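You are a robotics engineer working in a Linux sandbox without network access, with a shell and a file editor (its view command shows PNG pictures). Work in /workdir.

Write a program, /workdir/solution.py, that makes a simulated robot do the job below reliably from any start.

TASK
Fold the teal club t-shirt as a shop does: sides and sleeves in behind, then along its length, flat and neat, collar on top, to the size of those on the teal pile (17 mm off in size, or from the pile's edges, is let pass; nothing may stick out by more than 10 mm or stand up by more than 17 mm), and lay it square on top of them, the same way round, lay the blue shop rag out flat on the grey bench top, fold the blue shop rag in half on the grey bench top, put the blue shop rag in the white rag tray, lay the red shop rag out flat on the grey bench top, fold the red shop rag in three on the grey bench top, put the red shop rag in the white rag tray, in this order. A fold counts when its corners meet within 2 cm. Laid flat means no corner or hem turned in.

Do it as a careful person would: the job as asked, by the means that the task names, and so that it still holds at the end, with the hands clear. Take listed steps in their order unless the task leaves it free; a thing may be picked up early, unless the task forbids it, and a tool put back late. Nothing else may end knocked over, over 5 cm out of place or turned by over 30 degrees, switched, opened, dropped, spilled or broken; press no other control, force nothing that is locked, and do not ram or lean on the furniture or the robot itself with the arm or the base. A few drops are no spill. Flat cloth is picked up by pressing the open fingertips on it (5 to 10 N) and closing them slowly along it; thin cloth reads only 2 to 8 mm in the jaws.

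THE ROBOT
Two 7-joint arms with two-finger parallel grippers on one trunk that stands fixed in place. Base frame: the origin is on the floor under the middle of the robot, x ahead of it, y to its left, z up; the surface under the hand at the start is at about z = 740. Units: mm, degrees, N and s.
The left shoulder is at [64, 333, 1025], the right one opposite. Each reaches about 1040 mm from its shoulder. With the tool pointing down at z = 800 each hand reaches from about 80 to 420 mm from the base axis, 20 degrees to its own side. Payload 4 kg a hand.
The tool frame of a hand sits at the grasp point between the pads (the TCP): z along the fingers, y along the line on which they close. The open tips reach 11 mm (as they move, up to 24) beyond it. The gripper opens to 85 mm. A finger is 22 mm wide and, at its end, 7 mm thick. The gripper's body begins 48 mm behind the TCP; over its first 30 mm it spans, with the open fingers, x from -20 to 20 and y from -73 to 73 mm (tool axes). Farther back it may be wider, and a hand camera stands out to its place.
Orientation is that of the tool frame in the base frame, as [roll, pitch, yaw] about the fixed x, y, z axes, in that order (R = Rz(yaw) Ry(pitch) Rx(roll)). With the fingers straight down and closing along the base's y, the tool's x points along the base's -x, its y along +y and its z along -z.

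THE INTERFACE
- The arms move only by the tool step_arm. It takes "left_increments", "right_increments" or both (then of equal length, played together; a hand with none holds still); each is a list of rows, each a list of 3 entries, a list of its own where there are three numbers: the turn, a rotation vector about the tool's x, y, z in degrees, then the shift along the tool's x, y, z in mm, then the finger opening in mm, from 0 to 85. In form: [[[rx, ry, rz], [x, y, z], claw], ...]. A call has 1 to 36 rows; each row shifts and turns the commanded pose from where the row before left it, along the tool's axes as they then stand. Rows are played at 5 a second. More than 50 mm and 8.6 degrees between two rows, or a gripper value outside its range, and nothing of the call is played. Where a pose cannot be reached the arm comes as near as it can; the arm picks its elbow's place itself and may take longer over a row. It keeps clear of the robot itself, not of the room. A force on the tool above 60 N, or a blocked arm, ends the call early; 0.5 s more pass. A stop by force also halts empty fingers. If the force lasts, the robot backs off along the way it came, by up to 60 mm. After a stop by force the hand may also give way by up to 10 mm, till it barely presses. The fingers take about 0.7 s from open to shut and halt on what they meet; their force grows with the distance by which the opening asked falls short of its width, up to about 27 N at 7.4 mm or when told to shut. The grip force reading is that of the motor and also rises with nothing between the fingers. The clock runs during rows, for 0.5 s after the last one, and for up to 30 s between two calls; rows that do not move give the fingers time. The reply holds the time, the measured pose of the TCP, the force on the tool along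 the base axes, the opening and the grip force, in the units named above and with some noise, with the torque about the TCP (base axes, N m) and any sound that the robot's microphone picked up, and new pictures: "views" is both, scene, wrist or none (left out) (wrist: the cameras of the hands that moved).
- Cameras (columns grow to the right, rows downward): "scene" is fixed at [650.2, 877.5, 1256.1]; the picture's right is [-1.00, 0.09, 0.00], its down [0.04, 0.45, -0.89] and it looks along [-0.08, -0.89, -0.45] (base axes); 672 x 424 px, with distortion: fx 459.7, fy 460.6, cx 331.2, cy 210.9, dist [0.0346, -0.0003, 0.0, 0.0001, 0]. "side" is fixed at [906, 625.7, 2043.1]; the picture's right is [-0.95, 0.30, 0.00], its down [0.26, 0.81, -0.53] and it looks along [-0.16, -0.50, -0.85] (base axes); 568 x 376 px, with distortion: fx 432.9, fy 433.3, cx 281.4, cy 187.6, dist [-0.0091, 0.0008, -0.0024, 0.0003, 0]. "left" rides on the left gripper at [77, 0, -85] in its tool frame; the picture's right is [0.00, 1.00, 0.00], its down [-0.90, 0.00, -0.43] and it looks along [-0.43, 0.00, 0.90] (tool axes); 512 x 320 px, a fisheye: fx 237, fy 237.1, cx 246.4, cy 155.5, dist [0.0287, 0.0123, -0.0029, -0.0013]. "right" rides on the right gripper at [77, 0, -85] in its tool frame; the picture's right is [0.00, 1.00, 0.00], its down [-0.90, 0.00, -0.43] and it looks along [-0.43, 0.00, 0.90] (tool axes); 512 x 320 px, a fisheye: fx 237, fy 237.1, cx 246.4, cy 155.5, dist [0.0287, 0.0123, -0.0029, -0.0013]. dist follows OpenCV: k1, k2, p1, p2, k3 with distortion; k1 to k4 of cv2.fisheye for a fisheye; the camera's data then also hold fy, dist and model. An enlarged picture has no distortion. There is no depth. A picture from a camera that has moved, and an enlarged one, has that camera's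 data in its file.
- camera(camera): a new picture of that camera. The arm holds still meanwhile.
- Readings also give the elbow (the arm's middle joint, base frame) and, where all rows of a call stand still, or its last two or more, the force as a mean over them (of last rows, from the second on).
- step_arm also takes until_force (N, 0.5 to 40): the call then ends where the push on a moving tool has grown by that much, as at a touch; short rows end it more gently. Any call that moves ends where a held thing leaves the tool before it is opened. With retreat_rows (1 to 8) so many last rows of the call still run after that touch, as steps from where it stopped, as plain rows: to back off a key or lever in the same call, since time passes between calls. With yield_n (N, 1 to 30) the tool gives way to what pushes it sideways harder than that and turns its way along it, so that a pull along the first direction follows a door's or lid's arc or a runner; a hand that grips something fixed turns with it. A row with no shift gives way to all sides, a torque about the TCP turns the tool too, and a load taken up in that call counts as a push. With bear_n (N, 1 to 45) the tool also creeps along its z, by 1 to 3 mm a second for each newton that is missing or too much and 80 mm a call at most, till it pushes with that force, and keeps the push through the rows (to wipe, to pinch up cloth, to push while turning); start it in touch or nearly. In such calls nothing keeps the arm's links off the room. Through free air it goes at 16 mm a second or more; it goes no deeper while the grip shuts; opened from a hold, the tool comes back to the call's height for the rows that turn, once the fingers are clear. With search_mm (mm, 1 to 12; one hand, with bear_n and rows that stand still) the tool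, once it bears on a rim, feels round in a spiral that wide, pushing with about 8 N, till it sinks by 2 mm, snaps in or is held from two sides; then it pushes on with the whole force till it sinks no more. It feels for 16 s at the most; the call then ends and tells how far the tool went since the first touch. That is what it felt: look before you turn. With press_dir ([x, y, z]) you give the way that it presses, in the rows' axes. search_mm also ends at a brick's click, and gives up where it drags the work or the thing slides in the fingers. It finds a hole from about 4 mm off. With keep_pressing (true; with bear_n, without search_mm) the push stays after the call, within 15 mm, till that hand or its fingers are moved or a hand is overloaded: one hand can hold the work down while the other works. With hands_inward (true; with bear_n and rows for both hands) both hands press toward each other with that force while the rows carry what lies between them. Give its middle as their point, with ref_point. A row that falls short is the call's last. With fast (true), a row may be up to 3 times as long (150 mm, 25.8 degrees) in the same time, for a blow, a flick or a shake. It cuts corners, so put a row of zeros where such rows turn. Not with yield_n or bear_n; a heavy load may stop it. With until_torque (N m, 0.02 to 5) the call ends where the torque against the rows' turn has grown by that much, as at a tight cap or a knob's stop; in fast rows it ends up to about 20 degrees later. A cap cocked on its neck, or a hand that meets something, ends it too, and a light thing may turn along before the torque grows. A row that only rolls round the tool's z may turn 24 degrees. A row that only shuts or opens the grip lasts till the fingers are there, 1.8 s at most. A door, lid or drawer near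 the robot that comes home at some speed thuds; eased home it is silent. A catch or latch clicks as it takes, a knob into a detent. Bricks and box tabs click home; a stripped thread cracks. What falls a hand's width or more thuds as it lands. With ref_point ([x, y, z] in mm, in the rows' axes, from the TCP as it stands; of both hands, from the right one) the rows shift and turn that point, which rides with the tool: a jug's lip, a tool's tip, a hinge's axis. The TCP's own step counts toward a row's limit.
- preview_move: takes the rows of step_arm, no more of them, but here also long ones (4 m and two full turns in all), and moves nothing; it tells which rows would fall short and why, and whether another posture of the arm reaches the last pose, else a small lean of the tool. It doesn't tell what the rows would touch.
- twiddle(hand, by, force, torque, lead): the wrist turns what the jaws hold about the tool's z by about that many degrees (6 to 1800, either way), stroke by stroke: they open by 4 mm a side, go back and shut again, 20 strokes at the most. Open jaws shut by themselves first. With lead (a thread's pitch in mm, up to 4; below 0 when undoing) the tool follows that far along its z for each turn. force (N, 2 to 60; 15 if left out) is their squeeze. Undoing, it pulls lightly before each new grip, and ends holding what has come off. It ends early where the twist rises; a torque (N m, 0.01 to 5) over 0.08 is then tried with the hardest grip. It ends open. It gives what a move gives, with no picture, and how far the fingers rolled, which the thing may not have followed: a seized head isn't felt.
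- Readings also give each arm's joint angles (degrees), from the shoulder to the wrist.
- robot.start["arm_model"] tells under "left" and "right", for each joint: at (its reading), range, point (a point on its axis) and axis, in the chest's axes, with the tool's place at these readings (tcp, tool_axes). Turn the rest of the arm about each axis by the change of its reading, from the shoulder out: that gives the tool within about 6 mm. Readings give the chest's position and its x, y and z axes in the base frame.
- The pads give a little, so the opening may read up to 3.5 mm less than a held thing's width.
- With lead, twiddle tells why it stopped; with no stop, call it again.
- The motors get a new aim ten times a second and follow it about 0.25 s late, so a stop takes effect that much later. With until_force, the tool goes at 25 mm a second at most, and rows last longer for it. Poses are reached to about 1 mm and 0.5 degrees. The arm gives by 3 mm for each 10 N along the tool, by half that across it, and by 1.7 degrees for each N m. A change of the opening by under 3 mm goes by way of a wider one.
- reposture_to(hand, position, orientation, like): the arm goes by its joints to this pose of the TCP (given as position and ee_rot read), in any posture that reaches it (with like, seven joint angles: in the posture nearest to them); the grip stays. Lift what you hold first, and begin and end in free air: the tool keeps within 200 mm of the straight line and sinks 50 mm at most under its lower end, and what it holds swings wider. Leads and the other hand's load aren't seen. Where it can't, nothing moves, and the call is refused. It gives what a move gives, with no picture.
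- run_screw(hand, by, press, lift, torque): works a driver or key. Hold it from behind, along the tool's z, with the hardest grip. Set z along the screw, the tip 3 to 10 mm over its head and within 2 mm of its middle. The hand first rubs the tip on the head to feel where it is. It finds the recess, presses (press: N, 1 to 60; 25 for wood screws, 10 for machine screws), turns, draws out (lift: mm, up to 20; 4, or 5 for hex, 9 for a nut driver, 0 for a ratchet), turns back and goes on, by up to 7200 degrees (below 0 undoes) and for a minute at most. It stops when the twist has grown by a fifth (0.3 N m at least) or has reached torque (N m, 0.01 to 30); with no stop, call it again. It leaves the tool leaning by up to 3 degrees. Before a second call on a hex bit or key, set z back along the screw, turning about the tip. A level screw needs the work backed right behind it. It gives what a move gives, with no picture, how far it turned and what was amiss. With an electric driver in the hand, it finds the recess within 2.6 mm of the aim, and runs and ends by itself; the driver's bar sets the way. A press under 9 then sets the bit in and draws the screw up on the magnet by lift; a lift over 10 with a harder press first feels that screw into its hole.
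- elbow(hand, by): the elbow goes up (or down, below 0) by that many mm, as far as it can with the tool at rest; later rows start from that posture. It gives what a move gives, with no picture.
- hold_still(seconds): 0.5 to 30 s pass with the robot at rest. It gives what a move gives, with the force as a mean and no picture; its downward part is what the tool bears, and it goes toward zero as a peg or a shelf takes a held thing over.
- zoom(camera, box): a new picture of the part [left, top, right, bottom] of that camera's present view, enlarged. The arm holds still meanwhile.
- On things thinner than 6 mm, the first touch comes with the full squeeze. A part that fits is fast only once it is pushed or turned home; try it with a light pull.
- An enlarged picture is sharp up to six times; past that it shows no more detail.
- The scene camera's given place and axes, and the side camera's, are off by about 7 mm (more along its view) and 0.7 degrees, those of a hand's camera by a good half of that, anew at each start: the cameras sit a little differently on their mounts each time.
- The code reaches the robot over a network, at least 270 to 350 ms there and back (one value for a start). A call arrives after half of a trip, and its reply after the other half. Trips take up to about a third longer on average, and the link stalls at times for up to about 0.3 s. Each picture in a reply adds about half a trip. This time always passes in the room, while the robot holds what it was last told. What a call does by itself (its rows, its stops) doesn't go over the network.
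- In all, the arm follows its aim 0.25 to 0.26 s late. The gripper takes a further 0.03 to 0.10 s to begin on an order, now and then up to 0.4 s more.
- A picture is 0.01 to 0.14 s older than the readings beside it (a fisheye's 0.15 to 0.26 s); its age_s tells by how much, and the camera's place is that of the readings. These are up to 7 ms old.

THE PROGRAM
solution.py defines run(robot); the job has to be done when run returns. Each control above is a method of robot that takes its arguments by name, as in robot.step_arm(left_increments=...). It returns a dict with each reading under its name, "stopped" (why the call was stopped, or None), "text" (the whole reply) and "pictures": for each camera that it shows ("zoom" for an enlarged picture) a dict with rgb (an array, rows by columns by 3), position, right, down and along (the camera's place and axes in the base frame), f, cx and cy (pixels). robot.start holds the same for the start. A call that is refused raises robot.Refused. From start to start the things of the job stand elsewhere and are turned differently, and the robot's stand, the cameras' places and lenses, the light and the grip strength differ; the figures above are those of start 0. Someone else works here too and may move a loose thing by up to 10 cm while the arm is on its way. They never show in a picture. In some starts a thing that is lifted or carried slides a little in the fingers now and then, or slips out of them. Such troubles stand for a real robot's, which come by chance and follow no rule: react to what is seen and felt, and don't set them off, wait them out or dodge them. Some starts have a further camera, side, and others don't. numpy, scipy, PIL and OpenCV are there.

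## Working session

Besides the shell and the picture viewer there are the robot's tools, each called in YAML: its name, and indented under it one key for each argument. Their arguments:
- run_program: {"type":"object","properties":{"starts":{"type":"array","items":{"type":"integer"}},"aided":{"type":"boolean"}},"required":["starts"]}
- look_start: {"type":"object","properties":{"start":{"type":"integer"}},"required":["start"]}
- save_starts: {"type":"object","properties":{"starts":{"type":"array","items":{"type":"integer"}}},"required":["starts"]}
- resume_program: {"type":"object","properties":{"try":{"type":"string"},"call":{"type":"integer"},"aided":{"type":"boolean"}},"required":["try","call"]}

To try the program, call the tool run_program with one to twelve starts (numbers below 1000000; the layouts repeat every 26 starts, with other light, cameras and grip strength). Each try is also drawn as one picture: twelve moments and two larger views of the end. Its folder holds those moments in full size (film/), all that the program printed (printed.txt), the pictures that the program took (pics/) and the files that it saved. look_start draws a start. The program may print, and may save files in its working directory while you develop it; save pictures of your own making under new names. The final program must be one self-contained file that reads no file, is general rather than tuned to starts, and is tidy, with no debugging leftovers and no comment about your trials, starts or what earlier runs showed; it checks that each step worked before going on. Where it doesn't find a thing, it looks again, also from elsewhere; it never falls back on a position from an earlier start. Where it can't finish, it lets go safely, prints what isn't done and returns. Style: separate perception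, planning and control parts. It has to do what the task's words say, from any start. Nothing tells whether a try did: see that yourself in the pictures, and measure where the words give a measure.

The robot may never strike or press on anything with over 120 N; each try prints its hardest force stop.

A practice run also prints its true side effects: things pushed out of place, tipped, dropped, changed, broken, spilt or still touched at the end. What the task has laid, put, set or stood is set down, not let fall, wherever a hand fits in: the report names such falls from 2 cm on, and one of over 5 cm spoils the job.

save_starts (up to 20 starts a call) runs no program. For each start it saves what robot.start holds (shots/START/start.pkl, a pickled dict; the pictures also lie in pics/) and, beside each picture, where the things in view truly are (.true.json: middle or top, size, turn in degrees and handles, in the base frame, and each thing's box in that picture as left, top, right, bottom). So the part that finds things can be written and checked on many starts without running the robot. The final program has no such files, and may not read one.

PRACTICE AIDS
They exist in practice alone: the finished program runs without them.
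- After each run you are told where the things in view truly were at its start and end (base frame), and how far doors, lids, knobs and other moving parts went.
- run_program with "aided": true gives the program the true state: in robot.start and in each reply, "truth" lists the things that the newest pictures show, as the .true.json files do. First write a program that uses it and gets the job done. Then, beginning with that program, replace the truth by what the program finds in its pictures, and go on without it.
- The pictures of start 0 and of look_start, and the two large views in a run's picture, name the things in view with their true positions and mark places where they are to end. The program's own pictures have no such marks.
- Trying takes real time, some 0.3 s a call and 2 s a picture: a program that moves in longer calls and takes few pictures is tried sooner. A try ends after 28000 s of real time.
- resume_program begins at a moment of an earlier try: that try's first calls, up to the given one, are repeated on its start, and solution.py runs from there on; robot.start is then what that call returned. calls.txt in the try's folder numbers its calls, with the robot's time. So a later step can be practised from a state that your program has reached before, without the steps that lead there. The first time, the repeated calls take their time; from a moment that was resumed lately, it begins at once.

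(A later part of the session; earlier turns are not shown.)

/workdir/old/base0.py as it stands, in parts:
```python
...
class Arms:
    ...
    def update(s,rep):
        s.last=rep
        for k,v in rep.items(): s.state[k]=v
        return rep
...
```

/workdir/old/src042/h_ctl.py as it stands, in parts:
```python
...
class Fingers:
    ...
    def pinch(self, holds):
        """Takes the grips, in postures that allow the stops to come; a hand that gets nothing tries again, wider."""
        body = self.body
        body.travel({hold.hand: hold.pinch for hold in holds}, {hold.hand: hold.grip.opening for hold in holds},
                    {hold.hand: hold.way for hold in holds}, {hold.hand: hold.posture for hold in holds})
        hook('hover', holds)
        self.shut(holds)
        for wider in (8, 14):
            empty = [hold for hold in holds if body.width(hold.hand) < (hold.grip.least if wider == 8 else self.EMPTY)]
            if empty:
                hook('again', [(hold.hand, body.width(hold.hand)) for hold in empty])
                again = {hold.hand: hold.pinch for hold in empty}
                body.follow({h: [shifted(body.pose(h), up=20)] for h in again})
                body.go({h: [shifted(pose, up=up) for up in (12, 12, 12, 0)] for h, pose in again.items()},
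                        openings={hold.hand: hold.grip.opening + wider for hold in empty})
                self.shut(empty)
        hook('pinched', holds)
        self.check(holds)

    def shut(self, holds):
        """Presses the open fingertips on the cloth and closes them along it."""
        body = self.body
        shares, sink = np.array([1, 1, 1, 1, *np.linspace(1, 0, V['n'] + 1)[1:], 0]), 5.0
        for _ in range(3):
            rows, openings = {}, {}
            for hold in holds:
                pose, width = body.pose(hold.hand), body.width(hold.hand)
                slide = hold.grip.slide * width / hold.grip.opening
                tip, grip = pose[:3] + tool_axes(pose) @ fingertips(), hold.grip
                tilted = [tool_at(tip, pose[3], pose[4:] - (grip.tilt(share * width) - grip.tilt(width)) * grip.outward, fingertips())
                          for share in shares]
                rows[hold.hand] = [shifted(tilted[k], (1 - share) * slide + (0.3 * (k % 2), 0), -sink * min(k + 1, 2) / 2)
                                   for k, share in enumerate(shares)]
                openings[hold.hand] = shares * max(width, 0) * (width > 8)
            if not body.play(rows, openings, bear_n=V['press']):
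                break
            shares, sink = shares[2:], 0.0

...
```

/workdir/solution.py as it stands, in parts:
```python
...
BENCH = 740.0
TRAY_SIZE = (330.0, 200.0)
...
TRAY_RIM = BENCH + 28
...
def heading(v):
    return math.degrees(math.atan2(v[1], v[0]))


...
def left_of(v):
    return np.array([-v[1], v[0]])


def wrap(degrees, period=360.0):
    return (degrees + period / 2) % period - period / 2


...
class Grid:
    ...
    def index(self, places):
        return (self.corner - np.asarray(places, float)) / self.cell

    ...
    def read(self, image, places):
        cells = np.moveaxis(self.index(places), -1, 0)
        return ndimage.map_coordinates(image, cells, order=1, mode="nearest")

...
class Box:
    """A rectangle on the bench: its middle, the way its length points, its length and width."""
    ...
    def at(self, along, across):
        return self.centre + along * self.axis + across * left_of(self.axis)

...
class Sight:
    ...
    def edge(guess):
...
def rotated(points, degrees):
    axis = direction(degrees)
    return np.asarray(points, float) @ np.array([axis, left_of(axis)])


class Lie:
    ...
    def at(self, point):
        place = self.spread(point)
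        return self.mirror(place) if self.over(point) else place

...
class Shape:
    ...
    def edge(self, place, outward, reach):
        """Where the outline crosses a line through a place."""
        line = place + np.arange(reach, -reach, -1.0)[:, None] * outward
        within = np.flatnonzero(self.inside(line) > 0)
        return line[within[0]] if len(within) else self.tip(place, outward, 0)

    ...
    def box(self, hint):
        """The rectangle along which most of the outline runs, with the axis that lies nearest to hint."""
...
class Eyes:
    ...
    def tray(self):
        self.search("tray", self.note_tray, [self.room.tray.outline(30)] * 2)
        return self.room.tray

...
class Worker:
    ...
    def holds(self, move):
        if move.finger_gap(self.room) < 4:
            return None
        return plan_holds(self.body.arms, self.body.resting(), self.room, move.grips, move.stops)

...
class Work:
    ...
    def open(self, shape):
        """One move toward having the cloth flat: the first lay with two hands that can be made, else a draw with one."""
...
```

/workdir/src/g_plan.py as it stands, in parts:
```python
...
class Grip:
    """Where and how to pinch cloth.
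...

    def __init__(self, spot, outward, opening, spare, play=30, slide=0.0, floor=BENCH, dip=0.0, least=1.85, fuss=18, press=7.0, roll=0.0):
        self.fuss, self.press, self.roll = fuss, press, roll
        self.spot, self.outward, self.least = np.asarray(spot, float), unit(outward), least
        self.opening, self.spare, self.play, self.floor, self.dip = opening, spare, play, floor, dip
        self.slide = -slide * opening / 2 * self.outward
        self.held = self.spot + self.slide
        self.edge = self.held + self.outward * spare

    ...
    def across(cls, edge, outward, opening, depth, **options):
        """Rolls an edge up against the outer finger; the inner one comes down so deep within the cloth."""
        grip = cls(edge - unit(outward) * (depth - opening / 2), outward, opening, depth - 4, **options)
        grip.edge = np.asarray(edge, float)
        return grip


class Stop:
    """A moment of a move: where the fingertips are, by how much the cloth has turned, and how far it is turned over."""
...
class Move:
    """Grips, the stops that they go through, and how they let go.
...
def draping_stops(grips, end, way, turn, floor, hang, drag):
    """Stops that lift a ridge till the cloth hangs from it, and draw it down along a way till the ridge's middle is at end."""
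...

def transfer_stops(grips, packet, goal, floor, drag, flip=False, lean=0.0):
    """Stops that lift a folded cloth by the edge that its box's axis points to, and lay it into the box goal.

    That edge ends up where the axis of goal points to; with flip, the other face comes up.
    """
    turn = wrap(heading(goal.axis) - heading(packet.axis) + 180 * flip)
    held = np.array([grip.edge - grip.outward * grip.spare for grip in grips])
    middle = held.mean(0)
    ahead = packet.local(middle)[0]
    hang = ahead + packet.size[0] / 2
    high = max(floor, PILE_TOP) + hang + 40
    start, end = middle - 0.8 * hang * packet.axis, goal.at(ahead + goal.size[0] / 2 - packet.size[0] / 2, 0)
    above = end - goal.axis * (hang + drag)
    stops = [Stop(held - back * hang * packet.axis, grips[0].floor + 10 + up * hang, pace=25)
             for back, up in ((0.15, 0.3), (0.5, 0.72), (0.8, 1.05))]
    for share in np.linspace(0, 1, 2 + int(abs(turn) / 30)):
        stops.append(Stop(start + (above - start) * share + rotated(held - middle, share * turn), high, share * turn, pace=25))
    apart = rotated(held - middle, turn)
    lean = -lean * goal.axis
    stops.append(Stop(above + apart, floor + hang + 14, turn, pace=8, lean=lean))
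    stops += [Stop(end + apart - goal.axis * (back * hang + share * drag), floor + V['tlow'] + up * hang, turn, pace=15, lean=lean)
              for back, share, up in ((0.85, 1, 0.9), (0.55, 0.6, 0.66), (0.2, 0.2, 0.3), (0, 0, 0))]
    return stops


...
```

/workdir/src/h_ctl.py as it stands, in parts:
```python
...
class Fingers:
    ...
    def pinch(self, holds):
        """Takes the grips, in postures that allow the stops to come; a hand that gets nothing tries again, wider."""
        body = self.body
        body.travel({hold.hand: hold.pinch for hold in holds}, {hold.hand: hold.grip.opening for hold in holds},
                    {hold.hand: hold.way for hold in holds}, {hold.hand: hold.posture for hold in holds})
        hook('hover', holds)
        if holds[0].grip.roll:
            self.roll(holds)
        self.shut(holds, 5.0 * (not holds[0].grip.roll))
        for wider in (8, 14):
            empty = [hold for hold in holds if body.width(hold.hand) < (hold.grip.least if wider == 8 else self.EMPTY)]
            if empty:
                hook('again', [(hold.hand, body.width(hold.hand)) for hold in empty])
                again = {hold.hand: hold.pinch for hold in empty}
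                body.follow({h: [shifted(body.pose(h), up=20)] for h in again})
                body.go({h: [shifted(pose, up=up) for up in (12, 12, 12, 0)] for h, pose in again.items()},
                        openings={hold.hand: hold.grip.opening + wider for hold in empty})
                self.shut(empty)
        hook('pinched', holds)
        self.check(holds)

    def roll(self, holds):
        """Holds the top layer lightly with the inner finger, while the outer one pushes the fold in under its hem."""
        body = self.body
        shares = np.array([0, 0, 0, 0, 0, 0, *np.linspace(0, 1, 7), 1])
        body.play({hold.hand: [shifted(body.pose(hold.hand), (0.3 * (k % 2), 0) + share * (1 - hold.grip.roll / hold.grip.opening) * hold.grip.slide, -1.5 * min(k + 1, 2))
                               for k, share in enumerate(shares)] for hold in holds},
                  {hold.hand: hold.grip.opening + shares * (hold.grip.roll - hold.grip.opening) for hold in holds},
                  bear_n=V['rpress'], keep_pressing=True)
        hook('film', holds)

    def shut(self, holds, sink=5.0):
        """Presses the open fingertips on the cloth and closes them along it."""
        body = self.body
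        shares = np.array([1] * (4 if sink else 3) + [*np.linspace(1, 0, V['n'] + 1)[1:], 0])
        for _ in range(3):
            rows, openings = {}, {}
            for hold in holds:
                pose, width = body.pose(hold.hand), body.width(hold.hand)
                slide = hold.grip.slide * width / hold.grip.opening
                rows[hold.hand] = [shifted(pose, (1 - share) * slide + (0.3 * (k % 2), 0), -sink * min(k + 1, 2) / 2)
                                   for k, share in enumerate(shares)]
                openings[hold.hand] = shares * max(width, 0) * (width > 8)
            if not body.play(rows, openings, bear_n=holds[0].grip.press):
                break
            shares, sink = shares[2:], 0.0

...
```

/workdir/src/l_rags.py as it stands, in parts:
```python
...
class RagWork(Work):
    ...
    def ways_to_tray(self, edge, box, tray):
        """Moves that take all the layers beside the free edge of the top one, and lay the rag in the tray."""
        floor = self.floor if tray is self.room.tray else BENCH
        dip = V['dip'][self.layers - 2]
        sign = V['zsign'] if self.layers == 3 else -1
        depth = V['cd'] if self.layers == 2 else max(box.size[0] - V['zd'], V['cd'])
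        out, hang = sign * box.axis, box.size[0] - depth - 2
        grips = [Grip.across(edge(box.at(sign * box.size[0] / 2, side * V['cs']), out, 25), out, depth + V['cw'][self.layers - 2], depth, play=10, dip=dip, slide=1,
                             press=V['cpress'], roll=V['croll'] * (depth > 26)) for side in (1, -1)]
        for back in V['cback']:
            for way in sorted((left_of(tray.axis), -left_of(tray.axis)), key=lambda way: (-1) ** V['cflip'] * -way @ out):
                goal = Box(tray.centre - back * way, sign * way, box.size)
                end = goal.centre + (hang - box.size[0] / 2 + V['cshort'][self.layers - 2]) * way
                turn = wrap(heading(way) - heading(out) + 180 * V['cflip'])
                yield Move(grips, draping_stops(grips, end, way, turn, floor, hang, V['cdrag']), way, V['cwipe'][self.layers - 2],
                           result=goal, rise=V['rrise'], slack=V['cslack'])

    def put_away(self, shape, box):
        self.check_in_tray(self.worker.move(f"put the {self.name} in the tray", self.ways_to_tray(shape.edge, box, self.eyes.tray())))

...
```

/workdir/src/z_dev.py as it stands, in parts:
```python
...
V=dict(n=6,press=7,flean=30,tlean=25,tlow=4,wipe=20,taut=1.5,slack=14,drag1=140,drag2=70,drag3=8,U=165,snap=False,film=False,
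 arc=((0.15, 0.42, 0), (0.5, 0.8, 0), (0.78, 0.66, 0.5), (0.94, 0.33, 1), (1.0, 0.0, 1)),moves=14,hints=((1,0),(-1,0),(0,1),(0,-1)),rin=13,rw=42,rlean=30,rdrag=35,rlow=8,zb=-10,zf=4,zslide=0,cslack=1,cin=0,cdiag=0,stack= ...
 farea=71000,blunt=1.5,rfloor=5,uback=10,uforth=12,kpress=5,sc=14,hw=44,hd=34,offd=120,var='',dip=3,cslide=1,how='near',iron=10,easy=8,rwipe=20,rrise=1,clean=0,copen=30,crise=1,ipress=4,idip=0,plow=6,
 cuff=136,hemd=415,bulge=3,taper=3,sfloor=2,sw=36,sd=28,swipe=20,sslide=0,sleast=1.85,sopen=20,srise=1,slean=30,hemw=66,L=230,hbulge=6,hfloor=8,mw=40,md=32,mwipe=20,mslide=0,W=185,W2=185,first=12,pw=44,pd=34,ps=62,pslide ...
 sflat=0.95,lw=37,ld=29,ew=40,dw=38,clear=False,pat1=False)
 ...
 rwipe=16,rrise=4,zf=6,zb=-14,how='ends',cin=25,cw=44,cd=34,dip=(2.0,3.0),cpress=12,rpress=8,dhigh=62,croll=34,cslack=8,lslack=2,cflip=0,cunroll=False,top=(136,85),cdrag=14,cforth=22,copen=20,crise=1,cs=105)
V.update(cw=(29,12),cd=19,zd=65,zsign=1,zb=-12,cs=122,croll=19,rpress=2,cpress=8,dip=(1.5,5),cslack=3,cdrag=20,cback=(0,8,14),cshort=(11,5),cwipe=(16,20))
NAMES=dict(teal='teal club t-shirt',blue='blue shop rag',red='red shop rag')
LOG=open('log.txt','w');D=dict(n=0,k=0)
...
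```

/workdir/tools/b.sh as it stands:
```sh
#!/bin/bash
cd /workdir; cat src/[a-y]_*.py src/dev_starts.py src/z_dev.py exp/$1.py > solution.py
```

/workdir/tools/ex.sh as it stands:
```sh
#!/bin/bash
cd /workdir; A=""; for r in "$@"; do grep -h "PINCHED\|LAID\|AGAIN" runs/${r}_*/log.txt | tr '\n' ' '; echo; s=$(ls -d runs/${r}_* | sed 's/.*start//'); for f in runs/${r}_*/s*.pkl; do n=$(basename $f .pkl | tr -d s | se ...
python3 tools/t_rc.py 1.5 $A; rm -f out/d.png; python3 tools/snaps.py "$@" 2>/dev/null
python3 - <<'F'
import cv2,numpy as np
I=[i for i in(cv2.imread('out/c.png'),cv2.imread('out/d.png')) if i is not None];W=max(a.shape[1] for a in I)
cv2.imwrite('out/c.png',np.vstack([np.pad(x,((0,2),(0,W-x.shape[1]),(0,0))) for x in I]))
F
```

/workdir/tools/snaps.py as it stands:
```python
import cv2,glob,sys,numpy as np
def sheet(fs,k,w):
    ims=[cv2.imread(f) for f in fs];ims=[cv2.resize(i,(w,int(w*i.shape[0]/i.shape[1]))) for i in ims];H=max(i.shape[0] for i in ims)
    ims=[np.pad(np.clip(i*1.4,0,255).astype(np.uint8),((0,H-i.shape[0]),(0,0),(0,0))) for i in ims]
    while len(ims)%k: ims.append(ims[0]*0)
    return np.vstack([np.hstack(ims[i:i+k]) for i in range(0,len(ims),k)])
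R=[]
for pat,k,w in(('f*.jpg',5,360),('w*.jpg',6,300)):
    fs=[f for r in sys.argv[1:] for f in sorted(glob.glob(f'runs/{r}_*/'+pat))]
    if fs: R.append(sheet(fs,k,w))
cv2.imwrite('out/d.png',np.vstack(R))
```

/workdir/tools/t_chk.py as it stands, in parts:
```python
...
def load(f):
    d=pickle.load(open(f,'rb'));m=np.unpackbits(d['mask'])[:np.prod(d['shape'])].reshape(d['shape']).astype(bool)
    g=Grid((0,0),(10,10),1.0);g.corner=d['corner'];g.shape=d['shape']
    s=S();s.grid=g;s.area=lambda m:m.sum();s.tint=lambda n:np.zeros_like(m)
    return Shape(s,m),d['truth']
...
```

View /workdir/out/c.png

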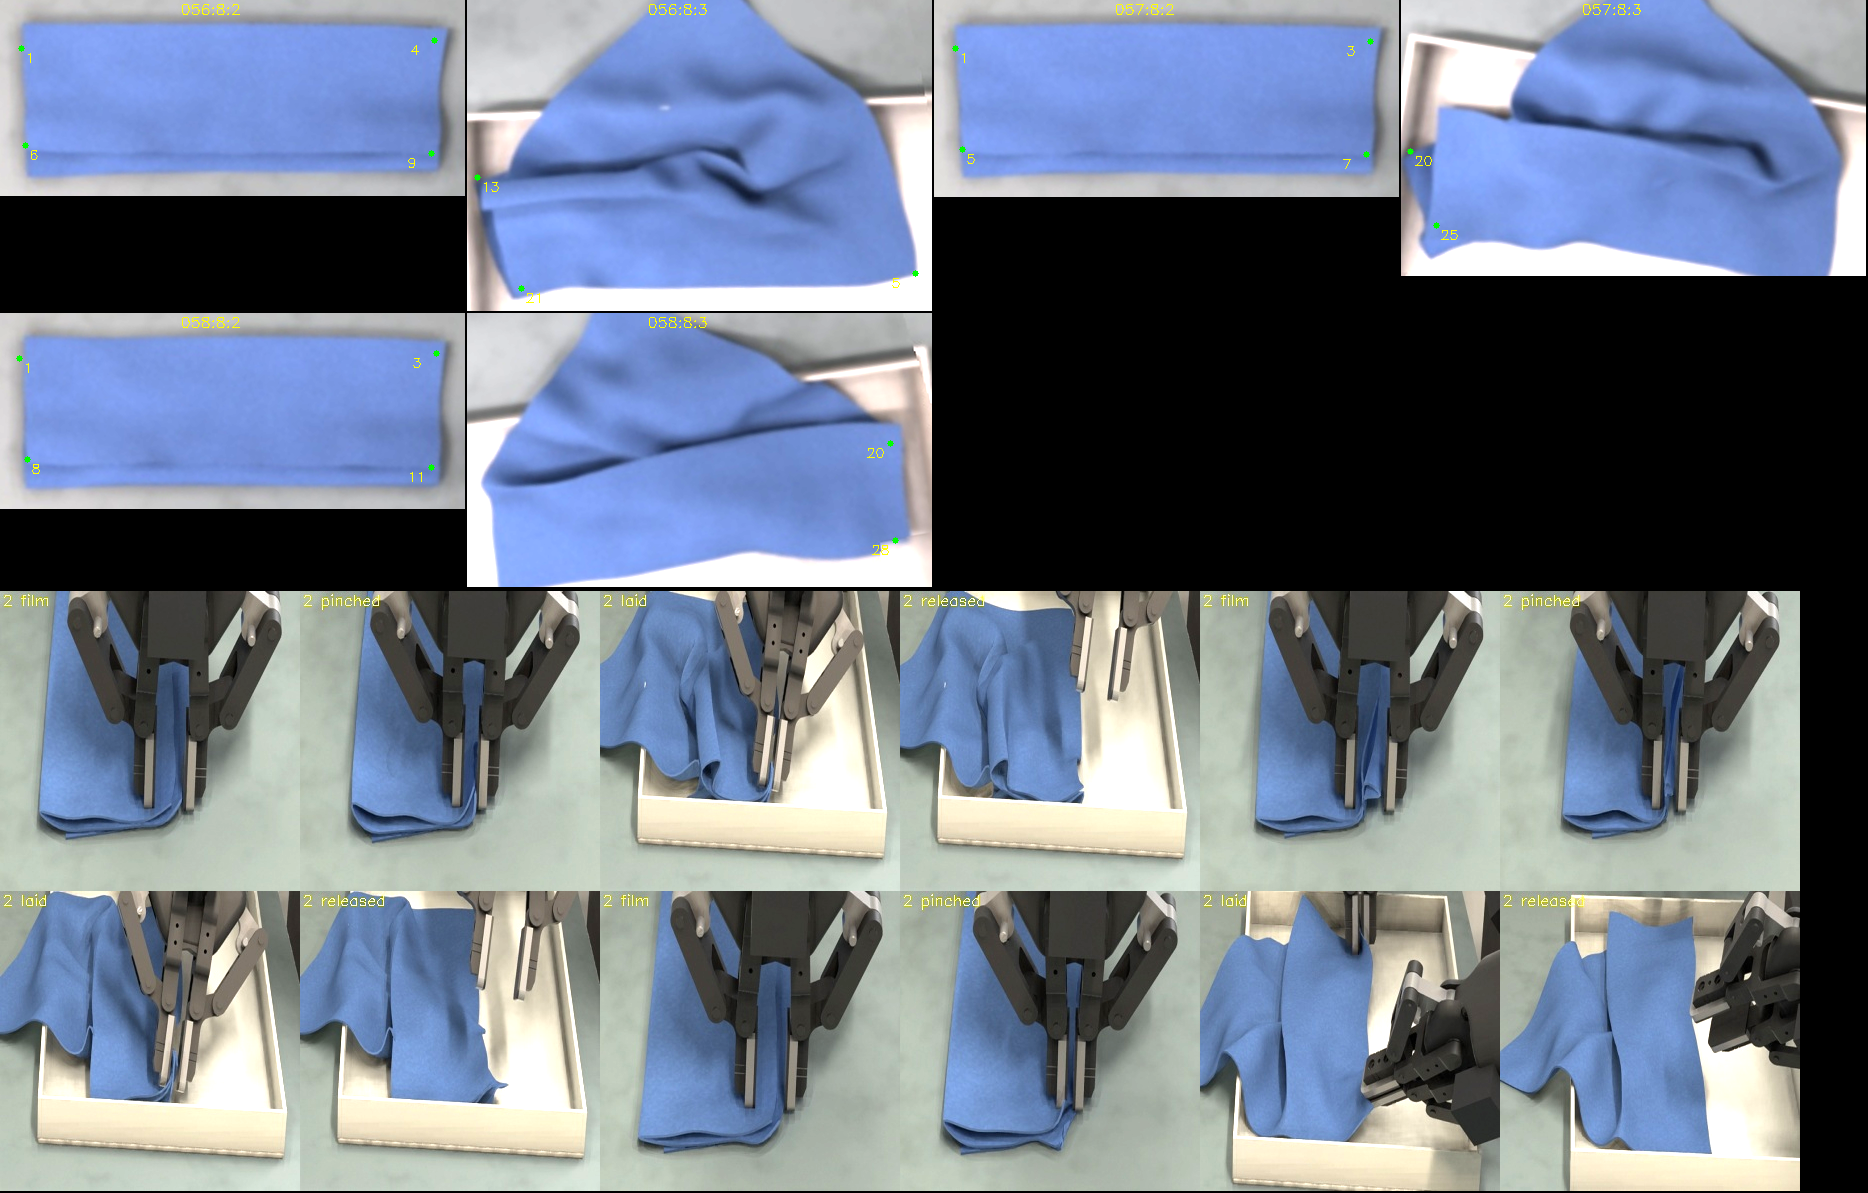

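```bash
cd /workdir; python3 - <<'F'
p='src/h_ctl.py';s=open(p).read()
a=s.index("    def roll(self, holds):");b=s.index("    def shut(self")
s=s[:a]+s[b:]
s=s.replace("""        if holds[0].grip.roll:
            self.roll(holds)
        self.shut(holds, 5.0 * (not holds[0].grip.roll))
""","""        self.shut(holds)
""").replace("shares = np.array([1] * (4 if sink else 3) +","shares = np.array([1] * 4 +")
s=s.replace("""    def shut(self, holds, sink=5.0):
        \"\"\"Presses the open fingertips on the cloth and closes them along it.\"\"\"
        body = self.body
""","""    def shut(self, holds):
        \"\"\"Presses the open fingertips on the cloth and closes them along it.\"\"\"
        body, sink = self.body, 5.0
""")
open(p,'w').write(s)
p='src/g_plan.py';s=open(p).read()
s=s.replace(", press=7.0, roll=0.0):\n        self.fuss, self.press, self.roll = fuss, press, roll",", press=7.0):\n        self.fuss, self.press = fuss, press")
a=s.index("def transfer_stops(")
s=s[:a]+'''def sliding_stops(grips, end, way, turn, floor, rim):
    """Stops that slide a cloth by its front edge to the tray, and along a way over the rim, so far before end."""
    held, lean = np.array([grip.held for grip in grips]), -V['dlean'] * way
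    middle, front = held.mean(0), end - (rim + 55) * way
    start = middle + 15 * grips[0].outward
    stops = [Stop(start + (front - start) * share + rotated(held - middle, share * turn), BENCH + V['dlow'], share * turn, pace=V['dpace'], lean=lean * share)
             for share in np.linspace(0, 1, 2 + int(abs(turn) / 20))]
    end = end + rotated(held - middle, turn)
    return stops + [Stop(end - back * way, height, turn, pace=12, lean=lean) for back, height in (
        (rim + 18, TRAY_RIM + V['dover']), (rim - 25, TRAY_RIM + V['dover']), (25, TRAY_RIM + 2), (0, floor + V['rlow']))]


'''+s[a:]
open(p,'w').write(s)
p='src/l_rags.py';s=open(p).read()
a=s.index("        sign = V['zsign']");b=s.index("    def put_away(self, shape, box):")
s=s[:a]+'''        sign = 1 if self.layers == 3 else -1
        out, hang = sign * box.axis, box.size[0] - V['cd'] - 2
        grips = [Grip.across(edge(box.at(sign * box.size[0] / 2, side * V['cs']), out, 25), out, V['cd'] + V['cw'][self.layers - 2], V['cd'], play=10, dip=dip, slide=1,
                             press=V['cpress']) for side in (1, -1)]
        for back in V['cback'][self.layers - 2]:
            for way in sorted((left_of(tray.axis), -left_of(tray.axis)), key=lambda way: -way @ out):
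                goal = Box(tray.centre - back * way, sign * way, box.size)
                ahead = hang - box.size[0] / 2 + V['cshort'][self.layers - 2]
                end, turn = goal.centre + ahead * way, wrap(heading(way) - heading(out))
                stops = (draping_stops(grips, end, way, turn, floor, hang, V['cdrag']) if self.layers == 2 else
                         sliding_stops(grips, end, way, turn, floor, TRAY_SIZE[1] / 2 - back + ahead))
                yield Move(grips, stops, way, V['cwipe'][self.layers - 2], result=goal, rise=V['rrise'], slack=V['cslack'][self.layers - 2])

'''+s[b:]
open(p,'w').write(s)
p='src/z_dev.py';s=open(p).read()
a=s.index("V.update(cw=(29");b=s.index("NAMES=dict(")
s=s[:a]+"V.update(cw=(29,12),cd=19,zb=-13,cs=122,cpress=8,dip=(1.5,7),cslack=(3,1),cdrag=20,cback=((0,8,14),(-12,-4,4)),cshort=(11,0),cwipe=(16,16),dlean=25,dlow=12,dpace=25,dover=10)\n"+s[b:]
open(p,'w').write(s)
F
cat > exp/spec.txt <<'F'
dict(n=3,reps=1,snap=2,tray=1)
dict(n=3,reps=1,snap=2,tray=1,dip=(1.5,5),cw=(29,20))
F
echo 0 > exp/count; tools/b.sh e26; python3 -c "import ast;ast.parse(open('solution.py').read())"
python3 - <<'F'
import json,glob
for k in range(26):
    f=glob.glob('/workdir/shots/%d/pics/*scene*.true.json'%k)
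    if not f: continue
    T=json.load(open(f[0]));T=T if isinstance(T,list) else T.get('things',T)
    o=[]
    for t in T:
        if t['name'] in('white rag tray','folded club t-shirt') and 'middle' in t: o.append('%s %s %s'%(t['name'][:5],[int(v) for v in t['middle'][:2]],t.get('turn',t.get('turned'))))
    print(k,o)
F
```

```text
0 []
1 []
2 []
3 []
4 []
5 []
6 []
7 []
8 []
9 []
10 []
11 []
12 []
13 []
14 []
15 []
16 []
17 []
18 []
19 []
20 []
21 []
22 []
23 []
24 []
25 []
```

resume_program:
  try: "026_start8"
  call: 72
  aided: true

```text
start 8: the program ran to its end; ended at 218 s after 10 calls; force stops 0; side effects: none; picture: runs/059_start8/film.png
truly, at the start (base frame, mm): teal club t-shirt middle [430.0, 137.0, 772.0], its own corners (two of the hem, then the upper outer ends) [[428.0, 216.0, 741.0], [434.0, 144.0, 741.0], [330.0, 91.0, 741.0], [509.0, 189.0, 741.0]], the middle of its top edge [405.0, 54.0, 745.0], 21% lying open; blue shop rag middle [636.0, 497.0, 765.0], its own corners [[679.0, 426.0, 741.0], [665.0, 538.0, 741.0], [529.0, 528.0, 786.0], [575.0, 391.0, 750.0]], 27% lying open; grey bench top top [610.0, 90.0, 740.0], turned -90.0 degrees; white rag tray top [328.0, -214.0, 744.0], turned 87.0 degrees; red shop rag middle [587.0, -344.0, 761.0], its own corners [[575.0, -344.0, 741.0], [520.0, -306.0, 761.0], [517.0, -348.0, 768.0], [706.0, -402.0, 752.0]], 22% lying open; white rag tray middle [328.0, -214.0, 754.0], turned 87.0 degrees
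truly, at the end (base frame, mm): teal club t-shirt middle [817.0, 67.0, 754.0], its own corners (two of the hem, then the upper outer ends) [[801.0, 102.0, 748.0], [759.0, -142.0, 742.0], [823.0, -85.0, 757.0], [853.0, 268.0, 741.0]], the middle of its top edge [896.0, 40.0, 742.0], 40% lying open; blue shop rag middle [588.0, 134.0, 744.0], its own corners [[607.0, 276.0, 741.0], [540.0, 265.0, 745.0], [562.0, -5.0, 752.0], [637.0, 2.0, 743.0]], 37% lying open; grey bench top top [610.0, 90.0, 740.0], turned -90.0 degrees; white rag tray top [328.0, -214.0, 744.0], turned 87.0 degrees; red shop rag middle [587.0, -344.0, 761.0], its own corners [[575.0, -344.0, 741.0], [520.0, -306.0, 761.0], [517.0, -348.0, 768.0], [706.0, -402.0, 752.0]], 22% lying open; white rag tray middle [328.0, -214.0, 754.0], turned 87.0 degrees; folded club t-shirt middle [465.0, 477.0, 771.0], turned -90.0 degrees
{'n': 3, 'reps': 1, 'snap': 2, 'tray': 1}
fold [12.9  6.5 10.9  8.9] [ 98.4 277.1] 217.4
TROUBLE the hands cannot put
```

resume_program:
  try: "026_start8"
  call: 72
  aided: true

```text
start 8: the program ran to its end; ended at 214 s after 10 calls; force stops 0; side effects: none; picture: runs/060_start8/film.png
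truly, at the start (base frame, mm): teal club t-shirt middle [430.0, 137.0, 772.0], its own corners (two of the hem, then the upper outer ends) [[428.0, 216.0, 741.0], [434.0, 144.0, 741.0], [330.0, 91.0, 741.0], [509.0, 189.0, 741.0]], the middle of its top edge [405.0, 54.0, 745.0], 21% lying open; blue shop rag middle [636.0, 497.0, 765.0], its own corners [[679.0, 426.0, 741.0], [665.0, 538.0, 741.0], [529.0, 528.0, 786.0], [575.0, 391.0, 750.0]], 27% lying open; grey bench top top [610.0, 90.0, 740.0], turned -90.0 degrees; white rag tray top [328.0, -214.0, 744.0], turned 87.0 degrees; red shop rag middle [587.0, -344.0, 761.0], its own corners [[575.0, -344.0, 741.0], [520.0, -306.0, 761.0], [517.0, -348.0, 768.0], [706.0, -402.0, 752.0]], 22% lying open; white rag tray middle [328.0, -214.0, 754.0], turned 87.0 degrees
truly, at the end (base frame, mm): teal club t-shirt middle [817.0, 67.0, 754.0], its own corners (two of the hem, then the upper outer ends) [[801.0, 102.0, 748.0], [759.0, -142.0, 742.0], [823.0, -85.0, 757.0], [853.0, 268.0, 741.0]], the middle of its top edge [896.0, 40.0, 742.0], 40% lying open; blue shop rag middle [587.0, 134.0, 744.0], its own corners [[608.0, 275.0, 741.0], [541.0, 266.0, 746.0], [561.0, -5.0, 747.0], [635.0, 1.0, 743.0]], 37% lying open; grey bench top top [610.0, 90.0, 740.0], turned -90.0 degrees; white rag tray top [328.0, -214.0, 744.0], turned 87.0 degrees; red shop rag middle [587.0, -344.0, 761.0], its own corners [[575.0, -344.0, 741.0], [520.0, -306.0, 761.0], [517.0, -348.0, 768.0], [706.0, -402.0, 752.0]], 22% lying open; white rag tray middle [328.0, -214.0, 754.0], turned 87.0 degrees; folded club t-shirt middle [465.0, 477.0, 771.0], turned -90.0 degrees
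{'n': 3, 'reps': 1, 'snap': 2, 'tray': 1, 'dip': (1.5, 5), 'cw': (29, 20)}
fold [11.6  7.4 12.   8.7] [ 97.7 277.1] 212.7
TROUBLE the hands cannot put
```

```bash
cd /workdir; tools/ex.sh 059 060; grep -h PLAN runs/058_*/log.txt runs/059_*/log.txt runs/060_*/log.txt
```

```text
PINCHED 6.8 2.4 LAID 2.6 2.4 
PINCHED 2.4 2.4 LAID 2.4 2.4 
PLAN fold the blue rag #3 r [451.  -7.] [275.   0.   0.] -> [630.  10.] [275. -12.   8.] l [427. 241.] [95.  0.  0.] -> [607. 258.] [ 95. -27.  -3.]
PLAN put #10 r [547.  16.] [95.  5.  0.] -> [ 309. -323.] [87. -2. 14.] l [525. 238.] [95.  5.  0.] -> [318. -99.] [87. 10. 32.]
PLAN fold the blue rag #3 r [451.  -7.] [276.   0.   0.] -> [631.  10.] [276. -12.   8.] l [428. 241.] [96.  0.  0.] -> [607. 258.] [ 96. -27.  -3.]
PLAN fold the blue rag #3 r [451.  -7.] [275.   0.   0.] -> [631.  10.] [275. -12.   8.] l [428. 241.] [95.  0.  0.] -> [608. 258.] [ 95. -27.  -3.][ WARN:0@0.010] global loadsave.cpp:275 findDecoder imread_('out/d.png'): can't open/read file: check file path/integrity
```

View /workdir/out/c.png

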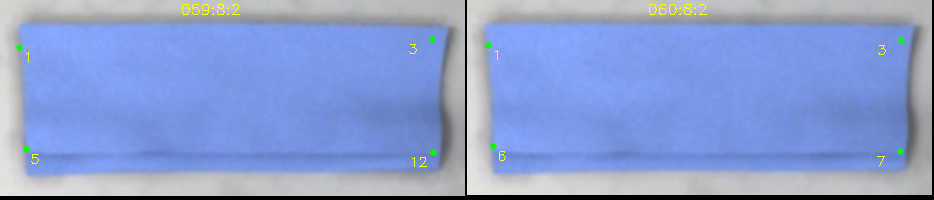

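```bash
cd /workdir; ls tools; cat tools/m.sh; cat tools/mock.py | head -120; grep -n "BALL" src/b_kin.py; ls shots/0 shots/0/pics; python3 -c "
import json;print(json.load(open('/workdir/shots/0/pics/000_scene.true.json')))" | cut -c1-1500
```

```text
b.sh
crop.py
dd.py
ex.sh
grid.py
load.py
m.sh
mock.py
mont.py
overview.py
rows.py
seq.py
shape.py
sheet.py
snaps.py
sum.sh
t_cal.py
t_chk.py
t_col.py
t_corn.py
t_cs.py
t_cv.py
t_fit.py
t_fl.py
t_flat.py
t_fold.py
t_half.py
t_lay.py
t_lies.py
t_map.py
t_mesh.py
t_pile.py
t_pink.py
t_rag.py
t_rag2.py
t_rc.py
t_red.py
t_sh.py
t_things.py
t_tray.py
t_tuck.py
t_w.py
w.py
#!/bin/bash
cd /workdir
one(){ timeout 400 python3 tools/mock.py $1 $FLIP 2>&1 | tail -1 | tr '\n' ' '; echo "plans $(grep -c PLAN out/mock_$1/log.txt) repo $(grep -c reposture out/mock_$1/log.txt)"; grep -E "TROUBLE|Error|^Trouble|^NoWay${MORE}" out/mock_$1/log.txt | head -${N:-6} | cut -c1-200; }
export -f one; printf '%s\n' "$@" | xargs -P2 -I{} bash -c 'one {} > out/m_{}.txt'; for s in "$@"; do cat out/m_$s.txt; done
"""Kinematic mock with origami cloth: python3 tools/mock.py start (runs solution.py in out/mock_START)"""
import sys,os,pickle,inspect,time,numpy as np,cv2
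from scipy.spatial.transform import Rotation as Ro
S=int(sys.argv[1]);src=open(os.environ.get('SOL','/workdir/solution.py')).read()
os.makedirs(f'/workdir/out/mock_{S}',exist_ok=True);os.chdir(f'/workdir/out/mock_{S}');os.system('rm -f *')
G={};exec(compile(src,'/workdir/solution.py','exec'),G);globals().update({k:v for k,v in G.items() if k not in('S','src','run','os','D')})
T=pickle.load(open('/workdir/out/layouts.pkl','rb'))[S];off=T['grey bench top_top']['top'][1]+10
PILES={0:(369,433,-77),1:(505,532,-82),3:(452,399,-98),5:(407,396,-95),7:(379,468,-62),8:(465,477,-90),9:(390,484,-85),11:(406,486,-119),14:(421,488,-90),15:(498,536,-94),16:(464,480,-77),19:(406,483,-107)}
rng=np.random.default_rng(S);p=PILES.get(S,(rng.uniform(370,500),390+off+rng.uniform(0,45),rng.uniform(-119,-62)))
pile=Box(p[:2],direction(p[2]+90),(217,179));t=T['white rag tray'];tray=Box(t['centre'][:2],direction(t['yaw']),(330,200))
COL=dict(teal=(70,110,113),blue=(72,90,135),red=(180,78,75))
class Cloth:
    def __init__(s,c):
        P=SHIRT if c=='teal' else RAG;g=Grid.around(P,3,1.5);s.m=g.points(g.fill(P));s.c=c;s.z=742
        s.p=np.array(T[NAMES[c]]['centre'][:2])+rotated(s.m-s.m.mean(0),40+S*0)*0.42;s.up=np.ones(len(s.m),bool);s.lay=np.zeros(len(s.m))
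        s.pink=(np.linalg.norm(s.m-(150,0),axis=1)<36)&(c=='teal')
C={c:Cloth(c) for c in COL};TG=Grid((0,-900),(1200,1000),2.)
noise=cv2.GaussianBlur(rng.normal(0,1,TG.shape).astype(np.float32),(0,0),2.5)*25
def layers():
    P=TG.places();im=np.dstack([120+noise]*3);im[(P[...,1]<-630+off)|(P[...,1]>610+off)|(P[...,0]>1020)]=(170,150,140);im[P[...,0]<200]=40
    out=[(740,im,None)];im2=np.zeros_like(im);m2=TG.fill(tray.outline());im2[m2]=(180,168,163);out.append((768,im2,m2))
    im3=np.zeros_like(im);m3=TG.fill(pile.outline());im3[m3]=COL['teal'];im3[np.linalg.norm(P-pile.at(-43,0),axis=-1)<33]=(220,150,168);out.append((780,im3,m3))
    for c in C.values():
        im=np.zeros(TG.shape+(3,),np.float32);m=np.zeros(TG.shape,bool);o=np.argsort(c.lay,kind='stable');i=np.clip(np.round(TG.index(c.p[o])).astype(int),0,np.array(TG.shape)-1)
        im[i[:,0],i[:,1]]=np.where((c.pink&c.up)[o,None],(220,150,168),COL[c.c]);m[i[:,0],i[:,1]]=1
        h=ndimage.binary_closing(m,iterations=2)&~m;im[h]=COL[c.c];out.append((c.z,im,m|h))
    return out
class Robot:
    class Refused(Exception): pass
    def __init__(s):
        s.start=pickle.load(open(f'/workdir/shots/{S}/start.pkl','rb'));s.arm={h:Arm(s.start['arm_model'][h],np.array(s.start['chest position'])) for h in HANDS}
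        s.q={h:np.array(s.start[h+'_joint angles'],float) for h in HANDS};s.w=dict.fromkeys(HANDS,85.);s.t=0;s.held={};s.tex=None
        s.pic=s.start['pictures']['left']
    def fk(s,h): return s.arm[h].forward(s.q[h])[:2]
    def tip(s,h): p,A=s.fk(h);return p+A[:,2]*24
    def reply(s,**k):
        r=dict(t=round(s.t,1),stopped=None,text='',pictures={})
        for h in HANDS:
            p,A=s.fk(h);r.update({h+'_position':p.round(1).tolist(),h+'_ee_rot':Ro.from_matrix(A).as_euler('xyz',True).tolist(),h+'_joint angles':s.q[h].tolist(),h+'_force':[0,0,0],h+'_width':3. if h in s.held else s.w[h],h+'_gripper_force':0})
        r.update(k);return r
    def step_arm(s,left_increments=None,right_increments=None,bear_n=None,until_force=None,**k):
        R={h:r for h,r in zip(HANDS,(left_increments,right_increments)) if r};n=len(next(iter(R.values())));assert n<=36
        cmd={h:list(s.fk(h)) for h in R};s.t+=1.0+(2 if bear_n else 0)
        for i in range(n):
            s.t+=0.2
            for h in R:
                rv,sh,w=R[h][i];assert length(rv)<=8.6*(3 if k.get('fast') else 1) and length(sh)<=50*(3 if k.get('fast') else 1) and 0<=w<=85,(rv,sh,w)
                cmd[h][0]=cmd[h][0]+cmd[h][1]@sh;cmd[h][1]=cmd[h][1]@Ro.from_rotvec(rv,degrees=True).as_matrix()
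                pose=s.arm[h].pose_of(cmd[h][0],Ro.from_matrix(cmd[h][1]).as_euler('xyz',True),s.q[h]);q=s.arm[h].solve(s.q[h],pose,20)
                if q is None: print('SHORT',h,pose);return s.reply()
                s.q[h]=q
                if w<1 and s.w[h]>=1 and bear_n:
                    tp=s.tip(h)[:2];c=min(C.values(),key=lambda c:np.linalg.norm(c.p-tp,axis=1).min());d=np.linalg.norm(c.p-tp,axis=1)
                    if d.min()<12: j=(d-0.01*c.lay).argmin();s.held[h]=dict(c=c,j=j,p0=tp,path=[])
                if h in s.held: s.held[h]['path'].append(s.tip(h))
                s.w[h]=w
            if s.held and all(s.w[h]>5 for h in s.held): s.drop()
            if until_force and len(s.held)==2:
                a,b=s.held.values()
                if length(s.tip('left')-s.tip('right'))>length(a['c'].m[a['j']]-b['c'].m[b['j']])+8: return s.reply(stopped='force')
        return s.reply()
    def drop(s):
        F={f.function:f.frame.f_locals for f in inspect.stack()};H=list(s.held.values());c=H[0]['c'];q=np.array([h['path'][-1][:2] for h in H]);s.held={};s.tex=None
        name=F['move']['name'] if 'move' in F else '';M=F['let_go']['move'] if 'let_go' in F else None;L=M and dict(outward=M.ways[0],grips=M.grips,result=M.result)
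        if M is None: F={}
        def over(pt,n):
            d=(c.p-pt)@n;k=d<0;c.p[k]-=2*d[k,None]*n;c.up[k]^=True;c.lay[k]=2*c.lay.max()+1-c.lay[k]
        if name.startswith('fold') and c.c!='teal':
            o=L['outward'];r=np.mean([g.spot for g in L['grips']],0)
            if F['do']['self'].layers==2: over(r,-o);c.p+=q.mean(0)-10*o-r
            else: over(r,o);over(r+91*o,o)
        elif name.startswith('fold'):
            e=np.mean([g.edge for g in L['grips']],0);g=q.mean(0)+L['outward']*L['grips'][0].spare;over((e+g)/2,unit(g-e))
        elif name.startswith(('put','turn')):
            pk=F['put_away'].get('packet') or F['put_away']['box'];fl=c.c=='teal' and name[0]=='p';l=pk.local(c.p)*(1,-1 if fl else 1);c.p=L['result'].centre+rotated(l,heading(L['result'].axis));c.z=750 if name[0]=='t' else 790 if c.c=='teal' else 749+5*(c.c=='red')
            if fl: c.up^=True;c.lay=c.lay.max()-c.lay
        elif 'draw_out' in F:
            c.z=742;a=heading(L['outward']);v=c.m-c.m[H[0]['j']];r=np.linalg.norm(v,axis=1);ph=np.radians(wrap(np.degrees(np.arctan2(v[:,1],v[:,0]))-heading(v.mean(0))));ph=ph*0.4 if c.c=='teal' else np.arcsin(np.sin(ph/0.33*np.pi/2))*0.33/(np.pi/2)
            c.p=q[0]+rotated(np.c_[-r*np.cos(ph),-r*np.sin(ph)],a)
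        elif 'lay_out' in F and len(H)==2:
            a=direction(F['lay_out']['bearing']);m0,m1=c.m[H[0]['j']],c.m[H[1]['j']];e=unit(m1-m0);E=unit(q[1]-q[0]);u=(c.m-(m0+m1)/2)@e;v=(c.m-m0)@left_of(e)
            small=min((v>0).mean(),(v<0).mean())<0.16;sg=np.sign(v.mean())*np.ones(len(v)) if small else np.where(v>0,1,-1)
            c.p=q.mean(0)+u[:,None]*E-(v*sg)[:,None]*a;c.up=(left_of(E)@(-a)*sg>0)^(len(sys.argv)>2);c.lay=(sg>0)*1.
        else: c.p=c.p+(q-np.array([h['p0'] for h in H])).mean(0)*0.3
    def reposture_to(s,hand,position,orientation,like): s.q[hand]=np.array(like);s.t+=3;return s.reply()
    def elbow(s,hand,by): print('ELBOW');return s.reply()
    def shoot(s,h,pic):
        p,A=s.fk(h);ax=CAMERA_AXES@A.T;pic=dict(pic,position=p+A@CAMERA_ON_TOOL,right=ax[0],down=ax[1],along=ax[2]);H,W=pic['rgb'].shape[:2]
        x,y=np.meshgrid((np.arange(W)-pic['cx'])/pic['f'],(np.arange(H)-pic['cy'])/pic['f']);r=np.hypot(x,y)+1e-9
        if pic.get('model')=='fisheye': th=np.linspace(0,1.4,200);th=np.interp(r,th*np.polyval([*pic['dist'][::-1],1],th**2),th)
        else: th=np.arctan(r)
        ray=np.dstack([x/r*np.sin(th),y/r*np.sin(th),np.cos(th)])@ax;s.tex=s.tex or layers()
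        for z,im,m in s.tex:
            i=TG.index(pic['position'][:2]+ray[...,:2]*((z-pic['position'][2])/np.minimum(ray[...,2:],-1e-3)))[...,::-1].astype(np.float32)
            if m is None: out=cv2.remap(im,i,None,1,borderMode=1)
            else: a=cv2.remap(m.astype(np.float32),i,None,1)[...,None];out=out*(1-a)+cv2.remap(im,i,None,1)
        pic['rgb']=out.clip(0,255).astype(np.uint8);return pic
    def camera(s,camera): s.t+=.5;return dict(text='',stopped=None,pictures={camera:s.shoot(camera,s.pic)})
    def zoom(s,camera,box):
        k=512/max(box[2]-box[0],box[3]-box[1])*0.8;s.t+=.5
        return dict(text='',stopped=None,pictures={'zoom':s.shoot(camera,dict(rgb=np.zeros((512,512,3)),f=237*k,cx=256-k*((box[0]+box[2])/2-246),cy=256-k*((box[1]+box[3])/2-155)))})
t0=time.time();r=Robot();G['run'](r);print('start',S,'sim %.0f s, real %.0f s'%(r.t,time.time()-t0))
12:HAND_BALLS = np.array([(0, 0, -240), (0, 0, -170), (0, 0, -110), (0, 0, -65), CAMERA_ON_TOOL,
14:BALL_RADII = np.array([52, 52, 52, 65, 55, 50, 50, 55, 50, 48, 48, 42, 28, 22, 22, 26, 18], float)
177:        return np.vstack([upper, fore, tcp + HAND_BALLS @ tool.T])
213:    radii = BALL_RADII[-first.shape[-2]:]
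shots/0:
pics
start.pkl

shots/0/pics:
000_left.json
000_left.png
000_left.true.json
000_right.json
000_right.png
000_right.true.json
000_scene.json
000_scene.png
000_scene.true.json
000_side.json
000_side.png
000_side.true.json
{'time_s': 0.0, 'things': [{'name': 'teal club t-shirt', 'centre': [408.0, 25.0, 772.0], 'corners': [[294.0, -33.0, 748.0], [372.0, -78.0, 742.0], [500.0, 104.0, 743.0], [449.0, 130.0, 744.0]], 'top_z': 851.0, 'own_corners': [[396.0, 103.0, 741.0], [411.0, 32.0, 741.0], [314.0, -33.0, 741.0], [479.0, 86.0, 741.0]], 'lies_open': 0.21, 'neck': [393.0, -61.0, 745.0], 'box': [364, 193, 453, 268]}, {'name': 'blue shop rag', 'centre': [627.0, 401.0, 756.0], 'corners': [[517.0, 431.0, 754.0], [551.0, 303.0, 741.0], [712.0, 366.0, 741.0], [697.0, 476.0, 741.0]], 'top_z': 791.0, 'own_corners': [[677.0, 325.0, 741.0], [665.0, 438.0, 741.0], [523.0, 416.0, 741.0], [551.0, 303.0, 741.0]], 'lies_open': 0.31, 'box': [254, 331, 400, 425]}, {'name': 'grey bench top', 'top': [610.0, -10.0, 740.0], 'size': [1220.0, 820.0], 'yaw': -90.0}, {'name': 'white rag tray', 'top': [341.0, -432.0, 744.0], 'size': [320.0, 190.0], 'yaw': -89.0}, {'name': 'red shop rag', 'centre': [587.0, -444.0, 761.0], 'corners': [[515.0, -418.0, 741.0], [566.0, -508.0, 752.0], [705.0, -503.0, 752.0], [583.0, -366.0, 757.0]], 'top_z': 800.0, 'own_corners': [[574.0, -444.0, 741.0], [520.0, -406.0, 761.0], [517.0, -448.0, 768.0], [705.0, -503.0, 752.0]], 'lies_open': 0.22, 'box': [273, 144, 337, 175]}, {'name': 'white rag tray', 'centre': [341.0, -432.0, 754.0], 'size': [330.0, 200.0, 28.0], 'yaw': -89.0, 'tilt': 0, 'foot_top_z': [740.0, 768.0], 'box': [352, 139, 441, 188]}]}
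```

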